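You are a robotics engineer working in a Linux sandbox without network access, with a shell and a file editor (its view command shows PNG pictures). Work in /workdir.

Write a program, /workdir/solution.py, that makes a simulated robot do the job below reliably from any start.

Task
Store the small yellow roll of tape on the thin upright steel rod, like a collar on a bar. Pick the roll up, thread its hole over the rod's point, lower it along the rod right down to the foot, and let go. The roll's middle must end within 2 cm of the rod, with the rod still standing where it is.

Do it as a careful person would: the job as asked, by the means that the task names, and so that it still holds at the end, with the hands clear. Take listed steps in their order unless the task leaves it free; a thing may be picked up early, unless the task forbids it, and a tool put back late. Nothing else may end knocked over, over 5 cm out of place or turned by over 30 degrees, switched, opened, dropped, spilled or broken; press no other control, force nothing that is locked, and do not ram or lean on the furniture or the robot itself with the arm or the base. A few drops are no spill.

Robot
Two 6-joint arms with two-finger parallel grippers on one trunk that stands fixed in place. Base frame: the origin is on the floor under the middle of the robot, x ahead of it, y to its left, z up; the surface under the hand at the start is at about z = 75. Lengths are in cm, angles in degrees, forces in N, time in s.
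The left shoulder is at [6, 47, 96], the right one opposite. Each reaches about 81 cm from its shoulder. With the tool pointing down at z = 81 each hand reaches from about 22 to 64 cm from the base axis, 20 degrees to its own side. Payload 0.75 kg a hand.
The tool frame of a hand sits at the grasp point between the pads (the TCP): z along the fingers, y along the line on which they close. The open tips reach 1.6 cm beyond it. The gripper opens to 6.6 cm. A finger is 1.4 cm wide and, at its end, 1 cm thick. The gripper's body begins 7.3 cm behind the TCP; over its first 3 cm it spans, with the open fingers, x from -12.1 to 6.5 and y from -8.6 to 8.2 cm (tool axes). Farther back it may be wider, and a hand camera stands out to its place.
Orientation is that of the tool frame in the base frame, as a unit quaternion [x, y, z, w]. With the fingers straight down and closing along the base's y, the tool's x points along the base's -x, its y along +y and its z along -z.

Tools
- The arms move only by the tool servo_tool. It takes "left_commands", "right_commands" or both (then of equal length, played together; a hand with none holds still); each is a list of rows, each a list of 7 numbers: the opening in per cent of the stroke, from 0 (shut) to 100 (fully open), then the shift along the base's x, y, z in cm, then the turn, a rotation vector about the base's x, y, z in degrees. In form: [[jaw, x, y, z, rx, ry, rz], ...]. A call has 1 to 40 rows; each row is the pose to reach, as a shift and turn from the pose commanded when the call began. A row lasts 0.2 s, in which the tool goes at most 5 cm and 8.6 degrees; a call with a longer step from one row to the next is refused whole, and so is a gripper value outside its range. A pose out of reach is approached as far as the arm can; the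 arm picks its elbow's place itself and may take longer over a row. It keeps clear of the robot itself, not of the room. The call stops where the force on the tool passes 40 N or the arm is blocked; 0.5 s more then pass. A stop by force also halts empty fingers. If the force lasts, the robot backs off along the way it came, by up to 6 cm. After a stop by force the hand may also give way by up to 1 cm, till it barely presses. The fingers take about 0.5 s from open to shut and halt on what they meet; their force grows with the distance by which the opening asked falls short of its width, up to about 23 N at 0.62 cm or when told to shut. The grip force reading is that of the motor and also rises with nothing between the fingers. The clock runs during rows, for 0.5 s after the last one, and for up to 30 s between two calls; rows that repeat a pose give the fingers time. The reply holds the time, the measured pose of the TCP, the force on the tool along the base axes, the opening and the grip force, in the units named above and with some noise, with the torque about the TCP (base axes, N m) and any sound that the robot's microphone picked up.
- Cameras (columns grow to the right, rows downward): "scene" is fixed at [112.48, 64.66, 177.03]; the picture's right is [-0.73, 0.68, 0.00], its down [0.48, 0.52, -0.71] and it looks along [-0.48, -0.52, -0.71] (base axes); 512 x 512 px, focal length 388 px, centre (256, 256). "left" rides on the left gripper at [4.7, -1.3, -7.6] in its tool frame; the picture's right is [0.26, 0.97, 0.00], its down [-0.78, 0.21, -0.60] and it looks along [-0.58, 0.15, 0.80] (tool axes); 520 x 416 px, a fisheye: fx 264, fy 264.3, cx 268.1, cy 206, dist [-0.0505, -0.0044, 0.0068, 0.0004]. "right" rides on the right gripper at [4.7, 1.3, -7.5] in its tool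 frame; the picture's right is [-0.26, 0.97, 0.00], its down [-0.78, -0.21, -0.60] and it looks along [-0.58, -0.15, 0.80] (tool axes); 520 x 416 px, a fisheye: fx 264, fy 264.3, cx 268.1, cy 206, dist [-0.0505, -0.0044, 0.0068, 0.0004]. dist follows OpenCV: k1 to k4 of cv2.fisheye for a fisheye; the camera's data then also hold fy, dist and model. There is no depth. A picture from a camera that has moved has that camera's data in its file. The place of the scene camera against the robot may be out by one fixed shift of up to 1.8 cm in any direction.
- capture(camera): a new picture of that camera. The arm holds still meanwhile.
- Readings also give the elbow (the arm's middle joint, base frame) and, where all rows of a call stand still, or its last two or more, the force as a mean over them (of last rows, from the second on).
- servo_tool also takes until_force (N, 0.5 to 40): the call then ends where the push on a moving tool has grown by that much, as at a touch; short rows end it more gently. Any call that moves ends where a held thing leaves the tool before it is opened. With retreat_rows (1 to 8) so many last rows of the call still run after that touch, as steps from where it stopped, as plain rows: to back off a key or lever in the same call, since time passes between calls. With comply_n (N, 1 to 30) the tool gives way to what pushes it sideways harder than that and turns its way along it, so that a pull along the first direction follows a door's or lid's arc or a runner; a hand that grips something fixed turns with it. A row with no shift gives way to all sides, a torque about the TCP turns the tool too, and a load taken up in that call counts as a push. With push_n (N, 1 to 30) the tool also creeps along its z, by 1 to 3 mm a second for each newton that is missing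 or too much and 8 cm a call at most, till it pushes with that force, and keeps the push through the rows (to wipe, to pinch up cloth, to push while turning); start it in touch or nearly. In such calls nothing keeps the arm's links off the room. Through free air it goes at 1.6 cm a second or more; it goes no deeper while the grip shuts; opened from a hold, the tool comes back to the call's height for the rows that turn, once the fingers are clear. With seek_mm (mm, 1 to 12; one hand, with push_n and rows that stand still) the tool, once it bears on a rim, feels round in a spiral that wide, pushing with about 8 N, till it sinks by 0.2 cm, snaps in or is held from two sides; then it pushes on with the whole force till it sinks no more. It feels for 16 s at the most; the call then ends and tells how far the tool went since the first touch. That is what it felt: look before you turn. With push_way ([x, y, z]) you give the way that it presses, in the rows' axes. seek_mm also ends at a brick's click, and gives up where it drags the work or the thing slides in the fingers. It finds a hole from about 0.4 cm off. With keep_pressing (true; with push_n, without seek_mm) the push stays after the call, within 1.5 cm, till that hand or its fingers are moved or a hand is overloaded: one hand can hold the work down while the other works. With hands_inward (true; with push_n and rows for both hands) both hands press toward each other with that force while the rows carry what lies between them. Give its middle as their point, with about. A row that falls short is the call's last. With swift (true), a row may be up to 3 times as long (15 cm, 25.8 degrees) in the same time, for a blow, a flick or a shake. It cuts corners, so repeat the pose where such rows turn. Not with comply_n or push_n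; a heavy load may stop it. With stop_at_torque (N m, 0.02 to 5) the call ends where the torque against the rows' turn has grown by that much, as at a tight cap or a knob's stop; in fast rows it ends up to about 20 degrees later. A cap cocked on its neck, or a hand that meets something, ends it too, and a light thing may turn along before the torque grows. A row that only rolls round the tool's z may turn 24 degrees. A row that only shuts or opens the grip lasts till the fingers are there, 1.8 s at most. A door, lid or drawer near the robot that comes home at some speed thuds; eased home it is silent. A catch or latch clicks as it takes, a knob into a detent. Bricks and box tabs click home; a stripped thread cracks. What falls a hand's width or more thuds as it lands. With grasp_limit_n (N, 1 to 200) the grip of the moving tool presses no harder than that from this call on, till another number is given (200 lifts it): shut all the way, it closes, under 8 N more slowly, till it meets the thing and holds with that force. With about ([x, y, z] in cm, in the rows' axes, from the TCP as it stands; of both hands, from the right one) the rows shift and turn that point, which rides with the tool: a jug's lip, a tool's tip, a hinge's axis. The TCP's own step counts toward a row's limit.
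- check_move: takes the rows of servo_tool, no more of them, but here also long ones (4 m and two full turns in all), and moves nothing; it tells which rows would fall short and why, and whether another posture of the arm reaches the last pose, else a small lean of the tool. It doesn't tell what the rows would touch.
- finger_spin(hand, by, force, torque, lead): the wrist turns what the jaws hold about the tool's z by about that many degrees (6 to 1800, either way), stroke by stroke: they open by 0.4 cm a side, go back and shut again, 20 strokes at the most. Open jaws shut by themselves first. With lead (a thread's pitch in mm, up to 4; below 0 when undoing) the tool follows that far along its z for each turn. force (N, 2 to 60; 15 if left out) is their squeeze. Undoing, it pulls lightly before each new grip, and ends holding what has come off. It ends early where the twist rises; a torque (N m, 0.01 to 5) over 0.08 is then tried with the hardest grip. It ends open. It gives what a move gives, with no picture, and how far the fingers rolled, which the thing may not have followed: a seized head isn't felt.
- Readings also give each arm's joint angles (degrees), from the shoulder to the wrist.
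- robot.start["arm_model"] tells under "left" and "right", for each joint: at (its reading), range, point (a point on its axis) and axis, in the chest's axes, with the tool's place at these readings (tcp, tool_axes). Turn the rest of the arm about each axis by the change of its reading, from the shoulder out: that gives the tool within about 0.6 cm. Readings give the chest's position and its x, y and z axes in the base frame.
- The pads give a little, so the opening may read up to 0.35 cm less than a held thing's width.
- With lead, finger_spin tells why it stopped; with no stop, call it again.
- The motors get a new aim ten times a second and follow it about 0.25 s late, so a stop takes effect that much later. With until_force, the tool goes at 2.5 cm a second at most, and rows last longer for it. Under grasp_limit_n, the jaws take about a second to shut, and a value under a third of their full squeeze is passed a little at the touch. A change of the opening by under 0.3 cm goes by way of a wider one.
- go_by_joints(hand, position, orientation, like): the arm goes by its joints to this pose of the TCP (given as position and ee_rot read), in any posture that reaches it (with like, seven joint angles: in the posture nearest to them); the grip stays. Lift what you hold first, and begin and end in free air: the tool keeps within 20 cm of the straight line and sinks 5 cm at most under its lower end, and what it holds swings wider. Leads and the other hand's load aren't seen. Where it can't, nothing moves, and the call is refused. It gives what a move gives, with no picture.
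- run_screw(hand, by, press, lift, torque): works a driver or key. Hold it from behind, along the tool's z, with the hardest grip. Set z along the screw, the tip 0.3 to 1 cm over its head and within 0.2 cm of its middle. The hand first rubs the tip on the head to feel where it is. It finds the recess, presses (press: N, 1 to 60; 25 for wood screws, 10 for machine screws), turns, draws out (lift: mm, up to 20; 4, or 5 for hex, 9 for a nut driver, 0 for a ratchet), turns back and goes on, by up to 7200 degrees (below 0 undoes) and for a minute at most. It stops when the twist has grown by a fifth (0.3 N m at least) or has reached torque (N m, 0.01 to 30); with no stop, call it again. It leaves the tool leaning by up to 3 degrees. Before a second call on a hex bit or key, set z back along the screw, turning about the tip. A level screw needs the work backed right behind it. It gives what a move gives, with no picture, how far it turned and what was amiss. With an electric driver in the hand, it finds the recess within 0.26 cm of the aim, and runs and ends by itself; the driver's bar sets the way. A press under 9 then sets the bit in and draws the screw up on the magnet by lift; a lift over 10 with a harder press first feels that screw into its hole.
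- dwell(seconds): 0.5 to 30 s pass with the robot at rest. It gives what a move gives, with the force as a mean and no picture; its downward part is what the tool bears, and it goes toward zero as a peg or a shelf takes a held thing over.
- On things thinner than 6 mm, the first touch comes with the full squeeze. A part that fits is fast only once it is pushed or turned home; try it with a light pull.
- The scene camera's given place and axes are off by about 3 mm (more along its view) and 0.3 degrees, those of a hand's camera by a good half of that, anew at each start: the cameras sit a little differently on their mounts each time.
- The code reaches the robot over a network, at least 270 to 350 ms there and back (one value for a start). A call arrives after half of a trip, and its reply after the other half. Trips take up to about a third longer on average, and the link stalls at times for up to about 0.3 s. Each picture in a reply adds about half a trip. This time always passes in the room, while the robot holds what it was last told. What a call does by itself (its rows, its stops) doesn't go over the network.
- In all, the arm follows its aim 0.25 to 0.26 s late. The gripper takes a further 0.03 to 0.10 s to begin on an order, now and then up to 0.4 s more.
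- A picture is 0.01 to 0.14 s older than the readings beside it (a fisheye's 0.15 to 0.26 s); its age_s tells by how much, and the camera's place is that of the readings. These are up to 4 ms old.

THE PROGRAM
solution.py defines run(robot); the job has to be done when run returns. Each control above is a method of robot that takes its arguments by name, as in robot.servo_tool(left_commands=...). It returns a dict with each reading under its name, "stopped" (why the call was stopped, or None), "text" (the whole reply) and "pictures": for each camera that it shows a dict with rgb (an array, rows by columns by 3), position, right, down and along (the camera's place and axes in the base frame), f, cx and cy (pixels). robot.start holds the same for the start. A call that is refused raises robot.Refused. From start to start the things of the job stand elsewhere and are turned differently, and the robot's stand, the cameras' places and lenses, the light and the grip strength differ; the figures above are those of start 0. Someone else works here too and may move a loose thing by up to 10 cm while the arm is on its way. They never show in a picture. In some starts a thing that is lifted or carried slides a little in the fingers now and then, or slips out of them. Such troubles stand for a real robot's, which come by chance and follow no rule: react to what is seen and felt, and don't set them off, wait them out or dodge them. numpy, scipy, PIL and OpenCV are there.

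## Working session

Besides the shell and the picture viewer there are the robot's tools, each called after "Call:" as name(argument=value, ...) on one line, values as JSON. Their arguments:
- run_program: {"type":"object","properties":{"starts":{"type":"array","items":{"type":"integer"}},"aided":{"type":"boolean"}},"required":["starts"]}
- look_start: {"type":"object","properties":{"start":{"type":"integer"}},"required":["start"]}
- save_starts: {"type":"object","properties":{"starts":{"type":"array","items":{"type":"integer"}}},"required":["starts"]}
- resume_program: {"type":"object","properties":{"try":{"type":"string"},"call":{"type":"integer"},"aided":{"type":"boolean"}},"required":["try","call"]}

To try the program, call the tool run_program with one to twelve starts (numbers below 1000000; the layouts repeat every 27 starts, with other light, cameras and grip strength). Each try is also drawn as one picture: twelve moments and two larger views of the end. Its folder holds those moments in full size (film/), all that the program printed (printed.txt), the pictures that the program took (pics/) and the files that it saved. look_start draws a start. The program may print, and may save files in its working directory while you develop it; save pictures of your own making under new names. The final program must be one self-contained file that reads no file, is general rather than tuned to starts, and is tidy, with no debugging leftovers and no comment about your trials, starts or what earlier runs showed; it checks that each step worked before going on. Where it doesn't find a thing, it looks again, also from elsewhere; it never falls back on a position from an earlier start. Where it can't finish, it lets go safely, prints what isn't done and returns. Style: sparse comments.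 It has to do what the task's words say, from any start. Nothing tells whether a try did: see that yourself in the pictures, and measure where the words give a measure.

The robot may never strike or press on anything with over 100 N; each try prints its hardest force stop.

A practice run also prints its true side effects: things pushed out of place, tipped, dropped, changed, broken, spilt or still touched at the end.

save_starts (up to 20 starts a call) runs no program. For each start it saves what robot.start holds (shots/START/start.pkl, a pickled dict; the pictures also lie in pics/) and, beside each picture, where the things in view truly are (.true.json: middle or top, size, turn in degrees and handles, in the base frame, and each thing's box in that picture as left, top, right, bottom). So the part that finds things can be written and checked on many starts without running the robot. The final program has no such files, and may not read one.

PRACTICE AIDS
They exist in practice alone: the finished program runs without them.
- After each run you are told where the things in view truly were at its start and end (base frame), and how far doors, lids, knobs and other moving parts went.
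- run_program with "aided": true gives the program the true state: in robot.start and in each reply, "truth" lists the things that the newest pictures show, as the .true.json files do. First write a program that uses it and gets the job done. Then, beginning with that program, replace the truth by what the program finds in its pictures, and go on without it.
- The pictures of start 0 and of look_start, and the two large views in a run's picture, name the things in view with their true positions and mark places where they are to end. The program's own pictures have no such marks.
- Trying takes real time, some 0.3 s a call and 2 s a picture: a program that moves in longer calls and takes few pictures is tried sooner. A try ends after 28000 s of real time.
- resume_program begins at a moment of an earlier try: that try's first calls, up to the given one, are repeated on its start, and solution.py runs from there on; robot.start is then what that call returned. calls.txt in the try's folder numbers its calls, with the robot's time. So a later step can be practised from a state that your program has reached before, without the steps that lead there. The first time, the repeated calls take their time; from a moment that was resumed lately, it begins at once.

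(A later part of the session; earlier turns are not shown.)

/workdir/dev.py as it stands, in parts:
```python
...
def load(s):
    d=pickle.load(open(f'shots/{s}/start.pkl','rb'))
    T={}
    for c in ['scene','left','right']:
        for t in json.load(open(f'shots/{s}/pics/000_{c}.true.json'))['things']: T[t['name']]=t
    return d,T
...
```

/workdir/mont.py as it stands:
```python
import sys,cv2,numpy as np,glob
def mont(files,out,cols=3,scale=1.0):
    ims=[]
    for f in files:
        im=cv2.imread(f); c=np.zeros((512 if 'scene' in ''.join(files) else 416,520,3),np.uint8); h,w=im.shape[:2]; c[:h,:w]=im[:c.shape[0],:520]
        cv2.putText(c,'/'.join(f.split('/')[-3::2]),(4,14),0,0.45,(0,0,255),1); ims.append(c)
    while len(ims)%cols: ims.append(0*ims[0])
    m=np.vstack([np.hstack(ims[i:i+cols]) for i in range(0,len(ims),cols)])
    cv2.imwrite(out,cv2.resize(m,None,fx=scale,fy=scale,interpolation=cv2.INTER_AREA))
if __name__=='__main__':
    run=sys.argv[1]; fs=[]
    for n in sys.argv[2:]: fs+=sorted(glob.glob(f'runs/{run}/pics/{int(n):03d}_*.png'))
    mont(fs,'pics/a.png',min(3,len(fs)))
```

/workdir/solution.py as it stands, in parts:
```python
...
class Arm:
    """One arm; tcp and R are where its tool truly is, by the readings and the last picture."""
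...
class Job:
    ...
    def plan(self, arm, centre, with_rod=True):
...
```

View /workdir/runs/007_start14/film.png

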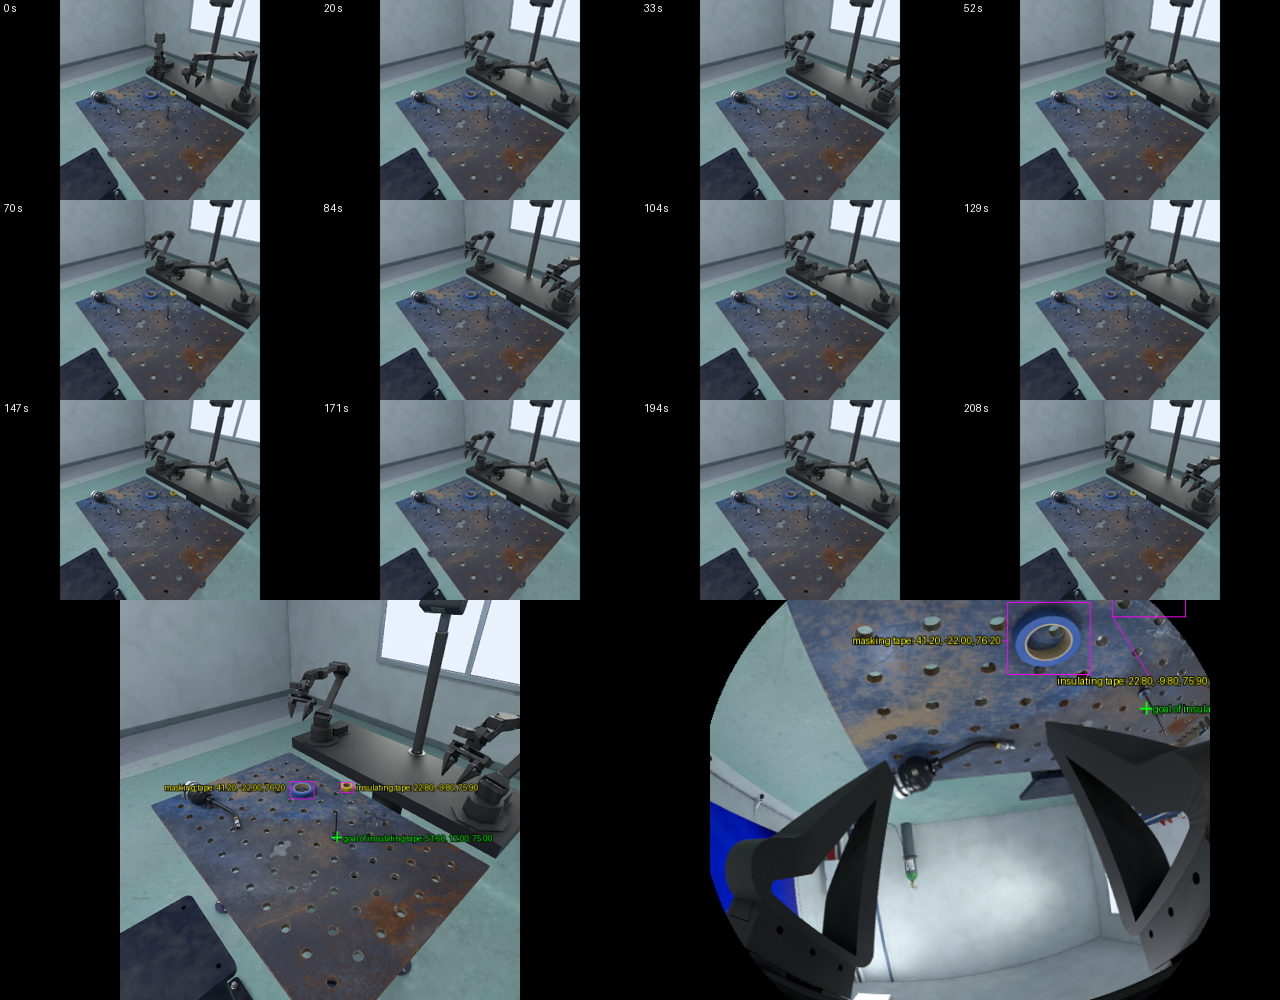

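```bash
cd /workdir && ls runs/007_start14/pics | head -24 | tr '\n' ' '; python - <<'EOF'
import glob
from mont import mont
fs=sorted(glob.glob('runs/007_start14/pics/*_left.png'))[2:4]+sorted(glob.glob('runs/007_start4/pics/*_left.png'))[2:6]
mont(fs,'pics/a.png',3)
EOF
grep -E "look|station|roll|plans" runs/007_start4/debug.txt | head -30
```

```text
000_left.json 000_left.png 000_right.json 000_right.png 000_scene.json 000_scene.png 004_scene.json 004_scene.png 005_left.json 005_left.png 006_right.json 006_right.png 009_left.json 009_left.png 010_scene.json 010_scene.png 012_left.json 012_left.png 017_scene.json 017_scene.png 018_left.json 018_left.png 019_right.json 019_right.png   look left reg=True twist=[ 1.59  3.01 -0.32] offset=[-0.48  0.49  0.56] fix=[-0.02  0.06 -0.06] tcp=[ 44.43  33.98 104.74]
  look right reg=True twist=[-2.94  0.73  1.08] offset=[-1.    0.64  0.24] fix=[0.01 0.06 0.12] tcp=[ 34.02  -4.42 100.4 ]
  look left reg=True twist=[ 1.41  2.01 -1.87] offset=[ 0.14 -0.17 -0.02] fix=[-0.03  0.07 -0.04] tcp=[ 27.71  39.87 103.76]
  look right reg=True twist=[-1.92 -1.73  2.42] offset=[-0.23  0.04  0.39] fix=[0.03 0.04 0.06] tcp=[ 27.92 -39.77 104.81]
survey rod [54.97 20.96] [0.95 0.8  0.73] roll [22.24 -2.31 75.95] blue [ 51.2 -20.4]
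plans [(-83, 0.86), (90, 1.08), (-20, 2.04), (-54, -inf)]
  look left reg=True twist=[ 1.23 -3.11 -0.31] offset=[0.53 0.51 1.56] fix=[-0.03  0.07 -0.04] tcp=[29.68  1.92 99.25]
  look left reg=False twist=[ 1.23 -3.11 -0.31] offset=[0.53 0.51 1.56] fix=[-0.04  0.07 -0.05] tcp=[28.85  1.01 84.91]
  roll [22.26 -1.58 76.47] 0.89
station 0 miss 0.49 0.47 -0.39
  look left reg=False twist=[ 1.23 -3.11 -0.31] offset=[0.53 0.51 1.56] fix=[-0.04  0.07 -0.05] tcp=[26.99  0.62 80.37]
  roll [22.22 -1.61 76.48] 0.91
station 1 miss -0.10 0.01 0.07
  look left reg=False twist=[ 1.23 -3.11 -0.31] offset=[0.53 0.51 1.56] fix=[-0.04  0.07 -0.05] tcp=[25.18 -0.31 78.74]
  roll [22.24 -1.64 76.49] 0.9
station 2 miss -0.26 0.05 0.02
  look left reg=False twist=[ 1.23 -3.11 -0.31] offset=[0.53 0.51 1.56] fix=[-0.04  0.07 -0.05] tcp=[23.62 -0.98 77.84]
  roll [22.2  -1.72 76.48] 0.88
station 3 miss -0.03 -0.06 -0.01
  look left reg=False twist=[ 1.23 -3.11 -0.31] offset=[0.53 0.51 1.56] fix=[-0.04  0.07 -0.05] tcp=[22.66 -1.41 77.45]
  roll [22.21 -1.73 76.5 ] 0.89
station 4 miss 0.01 -0.09 0.12
  look left reg=False twist=[ 1.23 -3.11 -0.31] offset=[0.53 0.51 1.56] fix=[-0.04  0.07 -0.05] tcp=[22.37 -1.08 80.36]
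  look left reg=True twist=[ 2.17  0.84 -2.19] offset=[0.23 0.26 0.05] fix=[-0.04  0.07 -0.05] tcp=[44.74 23.61 97.59]
  look left reg=True twist=[ 2.28 -0.17 -2.18] offset=[ 0.4  -0.02  0.33] fix=[-0.04  0.07 -0.05] tcp=[53.02 30.42 99.03]
  look left reg=True twist=[ 1.34 -0.79 -2.58] offset=[0.68 0.21 0.47] fix=[-0.04  0.07 -0.05] tcp=[54.83 21.62 93.59]
  look left reg=True twist=[ 1.31 -0.99 -2.53] offset=[0.7  0.26 0.42] fix=[-0.04  0.07 -0.05] tcp=[54.65 21.49 91.85]
  look left reg=True twist=[ 0.88 -1.42 -2.55] offset=[0.8  0.24 0.54] fix=[-0.04  0.07 -0.05] tcp=[54.58 21.31 88.05]
  look left reg=True twist=[ 0.42 -1.64 -2.55] offset=[1.01 0.25 0.71] fix=[-0.04  0.07 -0.05] tcp=[54.73 21.33 83.8 ]
  look left reg=True twist=[-0.14 -1.78 -2.54] offset=[1.05 0.32 0.76] fix=[-0.04  0.07 -0.05] tcp=[54.37 21.54 79.62]
```

View /workdir/pics/a.png

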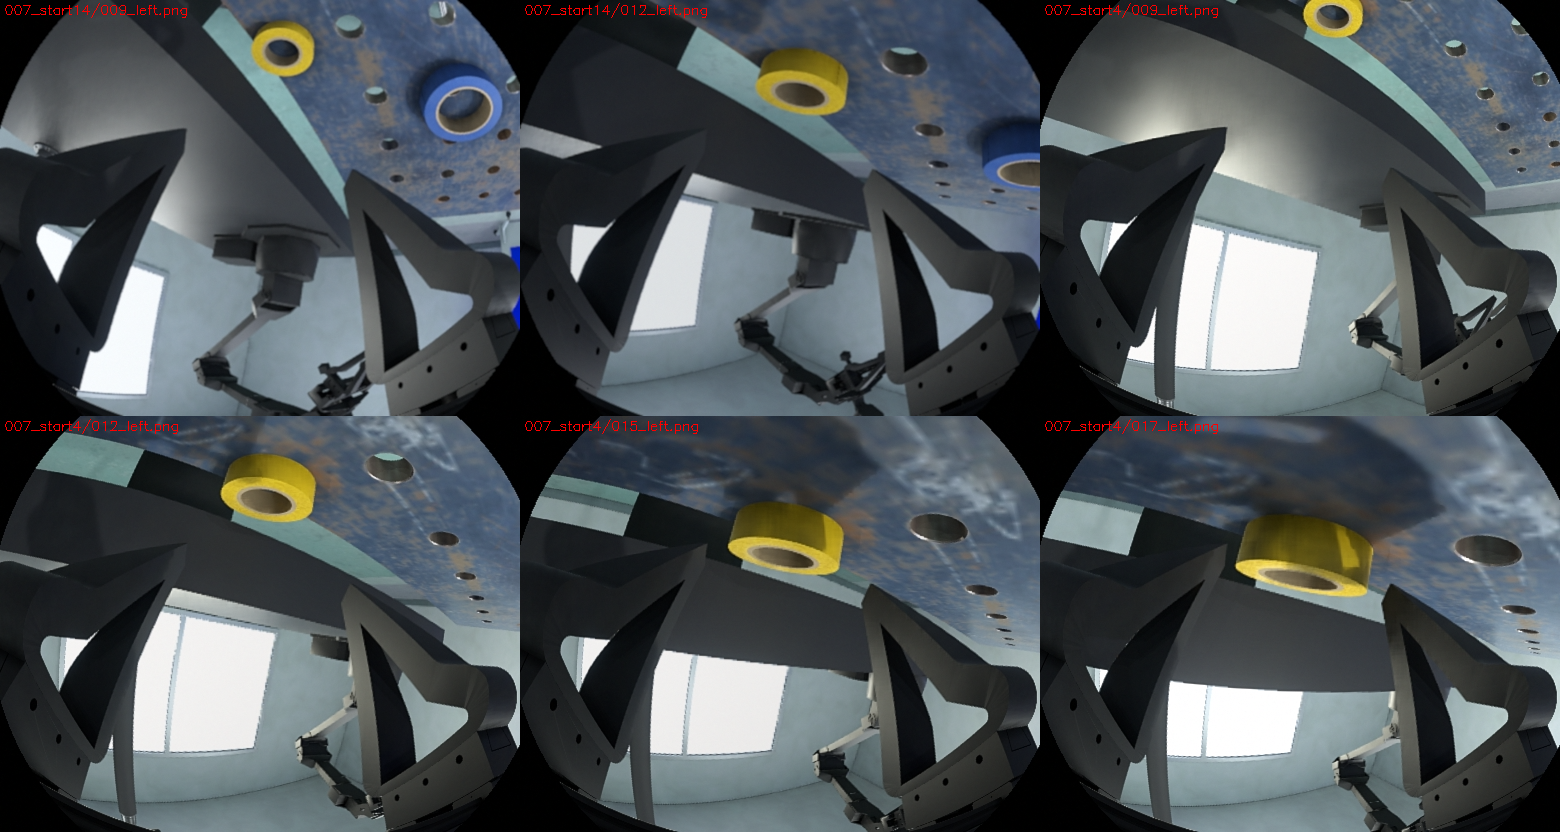

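```bash
cd /workdir && for s in 7 8; do grep -E "survey|RETRY|  roll|station" runs/007_start$s/debug.txt | head -9; done; for d in runs/00[67]_*; do echo $d $(grep "  hold" $d/debug.txt | awk '{print}' | sed -n '1p;$p' | tr -d '\n') $(grep -o "w=[0-9.]*" $d/debug.txt | sort -u | tr '\n' ' '); done
cat > t12.py <<'EOF'
from solution import *
from dev import load
import time,sys
from multiprocessing import Pool
class R: pass
def one(s):
    rng=np.random.default_rng(s)
    d,T=load(s);r=R();r.start=d
    j=Job.__new__(Job); j.arms=[Arm(r,h,None) for h in ('left','right')]
    roll=np.array(T['insulating tape']['centre']);j.rod=np.array(T['thin pointed rod']['centre'][:2]);j.blue=np.array(T['masking tape']['centre'][:2]) if 'masking tape' in T else None
    x0=T['welding table top']['top'][0]-40
    bad=[];n=0
    while n<40:
        a=rng.uniform(0,2*np.pi);c=roll+rng.uniform(4,10)*np.array([np.cos(a),np.sin(a),0])
        if c[0]<max(x0+1.5,21.2) or np.linalg.norm(c[:2]-j.rod)<5.2 or (j.blue is not None and np.linalg.norm(c[:2]-j.blue)<8.8): continue
        n+=1
        if max(j.plan(arm,c).merit for arm in j.arms)==-np.inf: bad.append(c[:2].round(1))
    return s,x0,roll[:2],j.rod,j.blue,bad
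with Pool(4) as p:
    for s,x0,roll,rod,blue,bad in p.map(one,range(27)): print(s,x0,roll,rod,blue,len(bad),*bad[:6])
EOF
nproc; time python t12.py
```

```text
survey rod [54.61 24.51] [0.99 0.95 0.78] roll [29.   -6.61 75.95] blue [ 51.6 -26.8]
  roll [29.03 -6.5  76.11] 0.95
station 0 miss 0.67 0.56 0.19
  roll [ 28.24 -16.18  76.05] 1.0
RETRY the roll has been moved
survey rod [54.63 24.51] [0.99 0.97 0.72] roll [ 28.37 -16.15  75.95] blue [ 51.6 -26.8]
  roll [ 28.26 -16.08  76.17] 0.96
station 0 miss 0.27 0.22 0.48
  roll [ 28.22 -16.12  76.18] 0.95
survey rod [57.77 16.92] [0.99 0.34 0.71] roll [44.59 -2.95 75.95] blue [ 50.8 -14.4]
  roll [44.86 -2.96 76.08] 1.0
station 0 miss -0.57 0.74 0.15
  roll [41.35  4.44 76.05] 0.83
RETRY the roll has been moved
survey rod [57.8 16.9] [0.98 0.99 0.69] roll [41.01  4.37 75.95] blue [ 50.8 -14.4]
  roll [41.35  4.43 76.1 ] 1.0
station 0 miss -0.30 0.63 0.46
  roll [41.37  4.41 76.03] 1.0
runs/006_start0 hold [0.29 0.02 0.93] 51.4 0.92 hold [0.32 0.01 0.9 ] 51.8 0.95 w=6.06 w=6.09 w=6.59 w=6.6 w=6.61 w=6.62
runs/006_start18 hold [0.3 0.02 0.92] 52.3 0.91 hold [0.3 0.02 0.91] 52.2 0.96 w=6.03 w=6.58 w=6.59
runs/006_start2 hold [0.28 0.01 0.9 ] 51.6 0.93 hold [0.28 0. 0.9 ] 51.6 0.94 w=6.08 w=6.59 w=6.6
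runs/006_start9 hold [0.3 0.02 0.99] 51.9 0.95 hold [0.29 0.01 0.98] 51.8 0.95 w=5.89 w=5.92 w=6.58 w=6.59 w=6.6
runs/007_start1 hold [0.28 0.02 0.92] 51.6 0.95 hold [0.28 0.01 0.92] 51.5 0.97 w=6.02 w=6.56 w=6.58 w=6.61
runs/007_start10 hold [ 0.23 -0. 0.83] 52.4 0.95 hold [0.68 0.01 0.68] 52.5 0.93 w=5.89 w=5.91 w=6.05 w=6.59 w=6.6 w=6.61
runs/007_start11 hold [ 0.23 -0. 0.95] 51.9 0.95 hold [0.81 0.02 1.38] 51.4 0.97 w=5.88 w=5.91 w=6.04 w=6.06 w=6.58 w=6.6 w=6.61
runs/007_start12 hold [0.31 0.03 0.87] 51.2 0.9 hold [0.31 0.01 0.87] 51.1 0.94 w=6.02 w=6.04 w=6.59 w=6.6 w=6.62
runs/007_start13 hold [0.36 0.01 0.68] 51.9 0.9 hold [0.37 0.02 0.66] 51.8 0.95 w=6.09 w=6.58 w=6.6 w=6.62
runs/007_start14 w=6.58 w=6.6
runs/007_start3 hold [0.32 0.02 0.98] 51.5 0.86 hold [0.33 0.01 0.97] 51.5 0.94 w=6.09 w=6.57 w=6.59 w=6.62
runs/007_start4 hold [0.37 0.02 1. ] 52.1 0.9 hold [0.37 0.02 0.99] 51.9 0.93 w=6.08 w=6.6 w=6.61
runs/007_start5 hold [0.36 0.02 1.05] 52.0 0.96 hold [0.38 0.02 1. ] 51.5 0.89 w=6.0 w=6.05 w=6.58 w=6.61 w=6.64
runs/007_start6 hold [0.1 0.03 0.92] 49.9 0.93 hold [0.52 0.02 0.88] 50.3 0.92 w=5.87 w=5.9 w=6.02 w=6.03 w=6.06 w=6.57 w=6.58 w=6.61
runs/007_start7 hold [0.36 0. 0.96] 51.7 0.94 hold [ 0.36 -0. 0.95] 51.5 0.97 w=6.0 w=6.6 w=6.62 w=6.63
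runs/007_start8 hold [0.21 0. 0.94] 52.2 0.96 hold [0.64 0.01 1.59] 51.1 0.96 w=5.88 w=5.98 w=6.59 w=6.6
2
0 25.0 [ 38.8 -26.1] [50.5 13.7] [ 56.  -33.7] 0
1 20.0 [ 37.  -28.5] [41.8  5.9] [ 51.  -38.7] 0
2 20.0 [31.4 15.5] [41.7 15. ] [51.  -8.3] 0
3 20.0 [25.2 -7.3] [58.  16.2] [ 41.3 -17.5] 5 [ 24.5 -17. ] [ 23.3 -12.7] [ 21.5 -15.4] [ 23.4 -12.8] [ 22.6 -12.9]
4 20.0 [22.4 -2. ] [55.  21.1] [ 51.  -20.3] 0
5 15.0 [31.1 10.3] [50.4  7.9] [46.  -2.8] 0
6 20.0 [45.6 -6.8] [48.5  7.9] [ 51.  -29.7] 0
7 20.0 [29.1 -6.6] [54.7 24.5] [ 51.5 -26.8] 0
8 20.0 [45.  -3.1] [57.9 16.8] None 0
9 25.0 [39.8  7. ] [63.2 13.6] [56.  -8.7] 0
10 15.0 [40.   2.1] [40.6 28.6] [ 49.4 -22. ] 0
11 20.0 [ 35.  -18.3] [47.9 16.7] [ 51.5 -29.2] 0
12 15.0 [24.8 10.7] [39.4  9.5] [46.5 -9.2] 0
13 20.0 [32.4 -9.4] [47.9 10.1] [ 40.5 -26.5] 1 [ 31.6 -19.3]
14 20.0 [22.8 -9.8] [51.6 12. ] [ 41.2 -22. ] 4 [ 23.4 -18.1] [ 24.2 -14.9] [ 25.6 -17.9] [ 24.2 -15.7]
15 15.0 [43.2  2.2] [36.8 17.1] [ 46.  -14.8] 0
16 20.0 [ 25.7 -13.4] [44.5 17.7] [ 51.  -32.2] 0
17 20.0 [32.9  4.2] [48.3  5.8] [ 51.5 -17.2] 0
18 20.0 [42.2 14.3] [52.6 18.5] [51.  -8.2] 0
19 20.0 [ 30.4 -18.8] [47.2  3.2] [ 58.8 -27. ] 0
20 20.0 [ 25.1 -20.7] [51.3 28.1] [ 51.  -38.6] 0
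21 20.0 [ 48.5 -23.6] [55.3 27.3] [ 51.  -34.9] 2 [ 56.3 -25.7] [ 54.3 -25.3]
22 25.0 [ 31.2 -11.1] [63.8 22.3] [ 56. -15.] 0
23 20.0 [33.  16.7] [51.9 20.5] [ 51.  -10.1] 0
24 20.0 [25.1  3.3] [41.6 19.5] [ 40.7 -17. ] 2 [21.8 12. ] [23.  10.7]
25 20.0 [25.4 -0.7] [41.8  2.1] [ 51.5 -23.8] 0
26 25.0 [ 43.8 -23.9] [51.1 33.5] None 0
real	1m53.800s
user	3m31.614s
sys	0m0.439s
```

```bash
cd /workdir && for s in 8 11 6 10; do echo == $s; grep -E "  hold|  move|hover|lower|end" runs/007_start$s/debug.txt | sed -n '/hold/,$p' | cut -c1-130 | head -48; done
```

```text
== 8
  hold [0.21 0.   0.94] 52.2 0.96
  move left t=70.1 to=[40.93  4.76 99.  ] miss=[ 0.28 -0.18 -0.14] turn=[-0.07  0.56 -0.13] w=5.98 F=[-0.4, -0.4, -9.7] q=[ 44.  1
  move left t=73.1 to=[48.44 20.31 98.  ] miss=[-0.16 -0.57  0.77] turn=[0.25 0.01 0.68] w=5.88 F=[15.4, -9.1, 0.7] q=[ 30.  10.  
  hold [0.64 0.   1.58] 51.1 0.97
  move left t=76.5 to=[56.12 26.72 98.  ] miss=[-0.07  0.01  1.1 ] turn=[-0.47 -1.47  0.16] w=5.88 F=[-16.7, 3.1, -3.2] q=[ 17.  1
  hold [0.64 0.   1.59] 51.2 0.98
  move left t=81.0 to=[57.4  17.53 97.14] miss=[0.32 0.29 0.17] turn=[-0.36 -0.06 -0.52] w=5.88 F=[-4.4, 2.4, 3.9] q=[ 24.  23.   
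  move left t=82.8 to=[57.4  17.53 94.14] miss=[ 0.21 -0.12  0.36] turn=[-0.16 -0.4   0.19] w=5.88 F=[2.8, 0.6, 5.9] q=[ 25.  26. 
  hold [0.63 0.   1.59] 51.1 0.97
hover 3.0 [0.27 0.84 0.21] [58.19 16.62] [0.9  0.99 0.33]
  move left t=86.4 to=[57.65 17.26 92.34] miss=[-0.02  0.01  0.09] turn=[0.04 0.34 0.07] w=5.88 F=[0.3, 0.4, 5.5] q=[ 25.  28.   0
  hold [0.63 0.   1.59] 51.1 0.96
hover 1.2 [ 0.1  -0.02  0.12] [58.07 16.77] [0.92 0.98 0.5 ]
  move left t=90.3 to=[57.53 17.41 88.64] miss=[-0.09 -0.25 -0.14] turn=[ 0.5  -0.27 -0.04] w=5.88 F=[0.2, -0.4, 5.0] q=[ 25.  32.
  hold [0.63 0.01 1.59] 51.1 0.95
lower 87.15 [-0.14 -0.04 -0.27]
  move left t=93.9 to=[57.53 17.41 84.24] miss=[ 0.07 -0.05 -0.13] turn=[-0.07  0.02 -0.07] w=5.88 F=[-1.2, 1.0, 5.0] q=[  25.   3
  hold [0.63 0.01 1.59] 51.1 0.94
lower 82.75 [ 0.06  0.14 -0.14]
  move left t=97.1 to=[57.53 17.41 80.24] miss=[ 0.05  0.2  -0.11] turn=[-0.46  0.57  0.02] w=5.88 F=[-5.3, 2.2, 5.9] q=[  25.   4
  hold [0.63 0.   1.6 ] 51.2 0.95
lower 78.75 [ 0.03  0.43 -0.24]
  move left t=100.2 to=[57.52 17.42 78.24] miss=[-0.02 -0.02  0.09] turn=[-0.03  0.05 -0.08] w=5.88 F=[-13.0, 4.3, 8.3] q=[  25.  
  hold [0.64 0.01 1.59] 51.1 0.96
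lower 76.75 [-0.11  0.02  0.08]
  move left t=103.1 to=[57.43 17.43 78.32] miss=[ 0.07 -0.06 -0.05] turn=[0.09 0.2  0.01] w=6.59 F=[-9.7, 4.6, 5.7] q=[  25.   45.
  move left t=105.3 to=[56.86 18.14 82.77] miss=[-0.19 -0.13 -1.97] turn=[ 0.56  1.44 -0.43] w=6.59 F=[13.3, -6.3, -10.5] q=[  25.
  move left t=107.4 to=[52.84 22.63 86.8 ] miss=[ 0.31 -0.21  0.65] turn=[-0.22 -0.17 -0.01] w=6.59 F=[12.8, -6.1, -8.5] q=[  21. 
end Roll(centre=array([58.05, 16.84, 76.94]), axis=array([0., 0., 1.]), quality=np.float64(0.9791666666666666)) [58.07 16.77]
  move left t=110.7 to=[53.07 22.3  99.  ] miss=[-0.03 -0.07 -0.73] turn=[ 0.39  0.59 -0.34] w=6.59 F=[-0.3, -1.7, -9.9] q=[ 21.  
  move left t=113.9 to=[ 28.  40. 104.] miss=[ 0.59 -0.19  2.28] turn=[-0.74 -2.32  0.91] w=6.59 F=[8.5, -2.7, 5.1] q=[ 25. -48.  
== 11
  hold [ 0.23 -0.    0.95] 51.9 0.95
  move right t=42.3 to=[ 34.48 -19.02  99.  ] miss=[ 0.35 -0.08 -0.66] turn=[0.03 0.58 0.28] w=6.06 F=[1.9, 0.7, -9.9] q=[ 26.  -4
  move right t=46.1 to=[40.49 -0.33 98.  ] miss=[-0.01 -0.05  1.24] turn=[ 1.   -0.81 -1.35] w=6.06 F=[-9.3, -17.6, -4.1] q=[ 58. 
  hold [ 0.34 -0.01  1.01] 52.1 0.93
  move right t=51.0 to=[40.5  -0.31 84.84] miss=[0.37 0.05 0.6 ] turn=[ 0.02 -0.55  0.12] w=6.06 F=[1.4, 2.1, 4.1] q=[ 59.  33.   
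  hold [ 0.33 -0.01  1.02] 52.1 0.98
  move right t=55.0 to=[40.49 -0.32 78.84] miss=[-0.19 -0.32 -0.48] turn=[-0.1   1.01  0.13] w=6.06 F=[-6.7, -10.4, 8.0] q=[  60. 
  hold [ 0.33 -0.01  1.03] 52.0 0.96
lower 77.95 [-0.28 -0.27 -0.43]
  move right t=57.5 to=[40.49 -0.33 76.84] miss=[0.07 0.04 0.05] turn=[ 0.1  -0.27 -0.27] w=6.06 F=[-6.1, -10.3, 9.5] q=[  60.   4
  hold [ 0.34 -0.01  1.02] 52.0 0.98
lower 75.95 [-0.01  0.04  0.11]
  move right t=59.7 to=[40.48 -0.28 76.74] miss=[0.08 0.08 0.14] turn=[-0.03 -0.16 -0.04] w=6.06 F=[-5.7, -9.6, 10.1] q=[  60.   4
  move right t=61.8 to=[40.56 -0.21 76.88] miss=[ 0.02  0.09 -0.06] turn=[-0.26 -0.16  0.22] w=6.6 F=[-3.4, -3.2, 7.3] q=[  60.   
  move right t=64.1 to=[39.75 -0.67 81.32] miss=[ 0.04 -0.55 -2.09] turn=[ 1.09  1.55 -0.58] w=6.6 F=[8.0, 11.6, -12.3] q=[  60.  
  move right t=66.2 to=[34.8  -4.54 85.23] miss=[0.07 0.47 0.29] turn=[-0.4  -0.12 -0.08] w=6.6 F=[7.9, 12.9, -10.0] q=[ 64.  25. 
  move right t=68.4 to=[34.86 -4.07 99.  ] miss=[ 0.08  0.21 -0.25] turn=[ 0.39  0.42 -0.28] w=6.6 F=[-0.1, 0.6, -9.3] q=[ 64.  11
  move right t=72.2 to=[ 28. -40. 104.] miss=[0.38 0.04 2.15] turn=[-1.05 -1.64  1.19] w=6.6 F=[9.4, -0.6, 3.5] q=[ 14. -46.   0. 
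  move left t=81.9 to=[34.58  4.18 98.  ] miss=[ 0.05  0.39 -0.23] turn=[-0.19 -0.36 -0.05] w=6.61 F=[-5.9, 13.7, -4.1] q=[ 62.  1
  move left t=85.8 to=[34.58  4.18 84.77] miss=[-0.06 -0.56  0.34] turn=[ 0.44 -0.12 -0.17] w=6.61 F=[2.8, -1.8, 5.4] q=[  65.   2
  move left t=89.6 to=[36.68  2.8  79.94] miss=[-0.27  0.55 -0.46] turn=[0.02 0.57 0.67] w=6.61 F=[-6.2, 8.8, 7.3] q=[  63.   36. 
  move left t=92.8 to=[38.52  1.61 78.28] miss=[ 0.09 -0.04  0.01] turn=[-0.13 -0.14 -0.16] w=6.61 F=[-5.7, 9.7, 7.1] q=[  61.   4
  move left t=95.1 to=[39.72  0.84 77.45] miss=[ 0.01  0.03 -0.07] turn=[ 0.05 -0.11 -0.21] w=6.61 F=[-8.0, 10.4, 6.7] q=[  61.   
  move left t=97.4 to=[40.56  0.28 76.9 ] miss=[ 0.03  0.02 -0.12] turn=[ 0.09 -0.03 -0.1 ] w=6.61 F=[-7.2, 11.3, 6.9] q=[  60.   
  move left t=100.4 to=[40.57  0.33 76.82] miss=[ 0.1  -0.09 -0.  ] turn=[ 0.17 -0.09 -0.21] w=5.91 F=[-4.5, 8.3, 7.7] q=[  60.   
  move left t=102.6 to=[40.67  0.23 81.82] miss=[-0.08  0.29 -1.8 ] turn=[-0.81  1.39  0.47] w=5.91 F=[6.4, -10.9, -12.2] q=[  60.
  hold [0.26 0.03 0.89] 52.0 0.94
  move left t=107.0 to=[40.63  0.68 99.  ] miss=[ 0.23 -0.59 -0.71] turn=[0.19 0.59 0.23] w=5.91 F=[0.7, -0.3, -9.6] q=[ 60.  21. 
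  move left t=110.2 to=[38.65 20.79 98.  ] miss=[ 0.22 -0.23  1.88] turn=[ 1.27 -0.99 -1.43] w=5.88 F=[12.3, -9.4, -1.7] q=[ 31.  
  hold [0.42 0.03 1.09] 52.0 0.98
  move left t=113.7 to=[46.97 26.35 98.  ] miss=[-0.39  0.26  0.59] turn=[ 0.2  -0.96  0.03] w=5.88 F=[-13.0, 2.1, -1.3] q=[ 16.  
  hold [0.42 0.02 1.09] 52.0 0.97
  move left t=118.7 to=[47.18 17.08 96.65] miss=[0.36 0.07 0.44] turn=[-0.35 -0.39  0.14] w=5.88 F=[2.4, 1.2, 5.7] q=[ 26.  10.   
  move left t=120.5 to=[47.18 17.08 93.65] miss=[-0.02 -0.05  0.03] turn=[ 0.03 -0.47  0.13] w=5.88 F=[2.5, 1.0, 4.9] q=[  27.   1
  hold [0.8  0.02 1.39] 51.4 0.99
hover 3.0 [-0.16 -0.65 -0.34] [47.51 16.64] [0.83 0.98 0.3 ]
  move left t=124.1 to=[47.16 17.12 92.34] miss=[-0.11  0.01 -0.17] turn=[ 0.06  0.19 -0.32] w=5.88 F=[-0.6, 1.7, 3.1] q=[  27.   
  hold [0.8  0.03 1.39] 51.4 0.99
hover 1.2 [-0.09  0.01 -0.13] [47.49 16.64] [0.84 0.98 0.47]
  move left t=128.0 to=[47.15 17.11 88.64] miss=[ 0.09 -0.24  0.1 ] turn=[ 0.2  -0.12  0.29] w=5.88 F=[1.9, -2.2, 5.0] q=[  27.   
  hold [0.8  0.02 1.39] 51.4 0.98
lower 87.15 [ 0.05 -0.31  0.25]
  move left t=131.9 to=[47.15 17.12 84.24] miss=[ 0.1   0.07 -0.05] turn=[ 0.01 -0.02  0.13] w=5.88 F=[1.0, -2.8, 5.1] q=[  26.   
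  hold [0.8  0.02 1.4 ] 51.4 0.98
lower 82.75 [0.12 0.02 0.03]
  move left t=135.5 to=[47.14 17.12 80.25] miss=[-0.25  0.2  -0.26] turn=[ 0.2   0.13 -0.63] w=5.88 F=[-3.7, -0.3, 6.1] q=[  26.  
  hold [0.8  0.02 1.41] 51.4 0.97
lower 78.75 [-0.38  0.03 -0.22]
== 6
  hold [0.1  0.03 0.92] 49.9 0.93
  move left t=44.6 to=[44.27 -6.09 99.  ] miss=[ 0.47 -0.59 -0.55] turn=[-0.34  0.77  0.27] w=6.03 F=[-0.4, 0.6, -8.5] q=[ 60.  37
  move left t=47.1 to=[39.72 13.27 98.  ] miss=[ 0.05 -0.32  2.33] turn=[ 1.45 -1.45 -1.42] w=6.03 F=[12.0, -11.5, -1.4] q=[ 39.  
  hold [0.17 0.01 0.87] 50.0 0.95
  move left t=51.6 to=[48.62 17.82 98.  ] miss=[-0.43  0.39  0.97] turn=[ 0.02 -0.85  0.2 ] w=6.02 F=[-14.5, 5.5, -3.7] q=[ 27.  1
  hold [0.22 0.02 0.81] 49.8 0.94
  move left t=56.3 to=[47.94  8.23 96.33] miss=[0.3  0.13 0.23] turn=[-0.29 -0.09  0.24] w=5.9 F=[-3.8, 3.4, 3.9] q=[ 36.  19.   0
  move left t=58.2 to=[47.94  8.23 93.33] miss=[ 0.04 -0.1   0.22] turn=[-0.14 -0.33  0.24] w=5.9 F=[0.7, -1.4, 4.2] q=[ 36.  22. 
  hold [0.28 0.02 0.74] 49.9 0.93
hover 3.0 [-0.17 -0.72  0.47] [48.22  7.73] [0.99 0.94 0.26]
  move left t=62.1 to=[48.02  8.07 91.53] miss=[-0.07 -0.1   0.05] turn=[ 0.26 -0.09 -0.14] w=5.9 F=[-0.1, 0.0, 3.4] q=[ 36.  24. 
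  hold [0.29 0.02 0.73] 49.9 0.95
hover 1.2 [-0.08 -0.1   0.09] [48.24  7.66] [0.98 0.94 0.53]
  move left t=66.2 to=[48.04  8.   87.83] miss=[-0.1   0.02  0.09] turn=[-0.02  0.03  0.17] w=5.9 F=[-0.3, 0.1, 4.0] q=[  36.   28
  hold [0.29 0.02 0.73] 49.9 0.96
lower 87.15 [-0.02 -0.24  0.32]
  move left t=70.0 to=[48.04  8.   83.43] miss=[ 0.01  0.1  -0.06] turn=[-0.39 -0.09 -0.29] w=5.9 F=[-1.1, 1.1, 5.3] q=[  36.   34
  hold [0.28 0.02 0.73] 49.9 0.94
lower 82.75 [ 0.26 -0.13  0.24]
  move left t=73.7 to=[48.04  8.   79.43] miss=[-0.28  0.33 -0.41] turn=[-0.21  0.72  0.01] w=5.87 F=[-9.0, 7.1, 8.2] q=[  36.   3
  hold [0.51 0.02 0.89] 50.3 0.94
lower 78.75 [-0.09  0.23 -0.5 ]
  move left t=76.8 to=[48.06  7.97 77.71] miss=[ 0.   -0.12  0.14] turn=[ 0.22 -0.05 -0.05] w=5.87 F=[-10.4, 6.3, 8.6] q=[  36.   
  hold [0.52 0.02 0.88] 50.3 0.92
lower 76.75 [-0.   -0.12  0.15]
  move left t=79.1 to=[48.07  7.85 77.61] miss=[ 0.05 -0.03  0.22] turn=[-0.01 -0.14  0.28] w=5.87 F=[-9.1, 6.4, 10.1] q=[  36.   
  move left t=81.2 to=[48.12  7.82 77.83] miss=[-0.04  0.   -0.2 ] turn=[0.22 0.36 0.03] w=6.58 F=[-8.0, 6.9, 6.4] q=[  36.   42. 
  move left t=83.5 to=[47.63  8.71 82.13] miss=[-0.35  0.08 -1.82] turn=[ 0.69  1.49 -0.52] w=6.58 F=[11.2, -8.9, -11.9] q=[  35. 
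  move left t=85.5 to=[44.59 14.15 86.31] miss=[ 0.48 -0.04  0.42] turn=[-0.42 -0.21 -0.  ] w=6.58 F=[11.4, -8.6, -9.7] q=[  31.  
end Roll(centre=array([48.09,  7.53, 76.93]), axis=array([0., 0., 1.]), quality=np.float64(0.9791666666666666)) [48.24  7.66]
  move left t=89.2 to=[44.84 14.33 99.  ] miss=[ 0.08  0.02 -0.41] turn=[ 0.2   0.55 -0.37] w=6.58 F=[1.7, -0.1, -9.7] q=[ 31.   8
  move left t=92.5 to=[ 28.  40. 104.] miss=[ 0.23 -0.39  1.78] turn=[-0.66 -1.9   1.17] w=6.58 F=[9.3, -4.3, 6.0] q=[ 21. -48.   
== 10
  hold [ 0.23 -0.    0.83] 52.4 0.95
  move left t=41.9 to=[39.28  2.91 99.  ] miss=[ 0.34 -0.36 -0.53] turn=[-0.23  0.72 -0.61] w=6.05 F=[-1.1, 0.5, -9.4] q=[ 45.  18
  move left t=45.9 to=[31.79 34.04 98.  ] miss=[ 0.35 -0.4   2.22] turn=[ 0.15 -1.79  0.77] w=6.05 F=[11.3, -4.6, 0.5] q=[  9. -25
  hold [0.23 0.   0.82] 52.4 0.97
  move left t=49.1 to=[40.61 38.76 98.  ] miss=[-0.33  0.17  0.26] turn=[-0.18 -0.58 -0.26] w=5.91 F=[-11.6, -2.6, -2.8] q=[ -3.  
  hold [0.46 0.01 0.53] 52.1 0.96
  move left t=53.8 to=[40.19 29.11 96.34] miss=[0.14 0.05 0.32] turn=[-0.57 -0.17  0.41] w=5.91 F=[1.2, 1.2, 6.4] q=[   9.   -5.  
  move left t=55.5 to=[40.19 29.11 93.34] miss=[-0.1  -0.05  0.08] turn=[ 0.3  -0.13  0.08] w=5.91 F=[1.0, -0.4, 6.0] q=[   9.   -
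  hold [0.46 0.   0.54] 52.2 0.96
hover 3.0 [-0.02  0.26  0.04] [40.31 28.95] [0.95 0.95 0.37]
  move left t=58.8 to=[40.24 29.08 91.54] miss=[ 0.18  0.2  -0.11] turn=[-0.21  0.13 -0.2 ] w=5.91 F=[1.0, 0.9, 5.3] q=[   9.    3
  hold [0.46 0.   0.53] 52.1 0.96
hover 1.2 [ 0.03  0.5  -0.2 ] [40.42 28.74] [0.94 0.94 0.53]
  move left t=62.0 to=[40.35 28.87 91.14] miss=[-0.15 -0.09  0.1 ] turn=[ 0.05  0.   -0.19] w=5.91 F=[1.4, 1.9, 5.8] q=[  10.    3
  hold [0.46 0.   0.53] 52.1 0.96
hover 0.8 [ 0.04 -0.35  0.06] [40.27 29.03] [0.96 0.99 0.5 ]
  move left t=65.8 to=[40.2  29.16 87.84] miss=[ 0.08  0.   -0.06] turn=[0.34 0.12 0.17] w=5.89 F=[1.0, -1.5, 5.7] q=[   9.   10. 
  hold [0.67 0.01 0.69] 52.5 0.94
lower 87.15 [ 0.04  0.02 -0.38]
  move left t=69.4 to=[40.19 29.15 83.71] miss=[0.13 0.04 0.04] turn=[-0.1   0.12 -0.13] w=5.89 F=[3.6, -0.2, 5.1] q=[   9.   18. 
  hold [0.67 0.01 0.69] 52.5 0.95
lower 82.75 [ 0.06  0.06 -0.07]
  move left t=72.7 to=[40.2  29.15 79.7 ] miss=[-0.5   0.1  -0.29] turn=[ 0.3   0.66 -0.51] w=5.89 F=[-5.7, 1.8, 7.3] q=[   9.   2
  hold [0.68 0.01 0.68] 52.5 0.94
lower 78.75 [-0.56  0.08 -0.42]
  move left t=75.5 to=[40.2  29.14 77.7 ] miss=[-0.1  -0.16  0.17] turn=[ 0.54 -0.13 -0.02] w=5.89 F=[-8.3, 0.8, 11.1] q=[   9.   
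  hold [0.68 0.01 0.68] 52.5 0.93
lower 76.75 [-0.09 -0.15  0.15]
  move left t=77.6 to=[40.12 29.   77.61] miss=[ 0.1  -0.03  0.26] turn=[-0.03 -0.38 -0.09] w=5.89 F=[-8.7, 1.9, 13.6] q=[   9.   
  move left t=79.6 to=[40.22 28.97 77.87] miss=[-0.07  0.   -0.3 ] turn=[-0.06  0.25 -0.14] w=6.59 F=[-6.8, 1.4, 8.5] q=[   9.   3
  move left t=81.8 to=[39.68 29.85 82.07] miss=[ 0.01 -0.05 -0.87] turn=[ 0.76  0.36 -0.34] w=6.59 F=[9.2, -1.9, -12.0] q=[   7.  
  move left t=83.8 to=[36.88 35.1  87.2 ] miss=[ 0.16 -0.04  0.27] turn=[-0.3   0.02 -0.03] w=6.59 F=[11.1, -1.0, -8.1] q=[  -4.  
end Roll(centre=array([40.31, 28.97, 76.95]), axis=array([0., 0., 1.]), quality=np.float64(0.9791666666666666)) [40.27 29.03]
  move left t=87.1 to=[37.12 35.17 99.  ] miss=[-0.04  0.12 -0.39] turn=[ 0.19  0.14 -0.7 ] w=6.59 F=[-0.4, -0.5, -10.1] q=[  -4. 
  move left t=90.1 to=[ 28.  40. 104.] miss=[ 0.28 -0.13  0.86] turn=[-0.56 -0.32  1.5 ] w=6.59 F=[9.5, -0.9, 4.6] q=[ 20. -47.   
```

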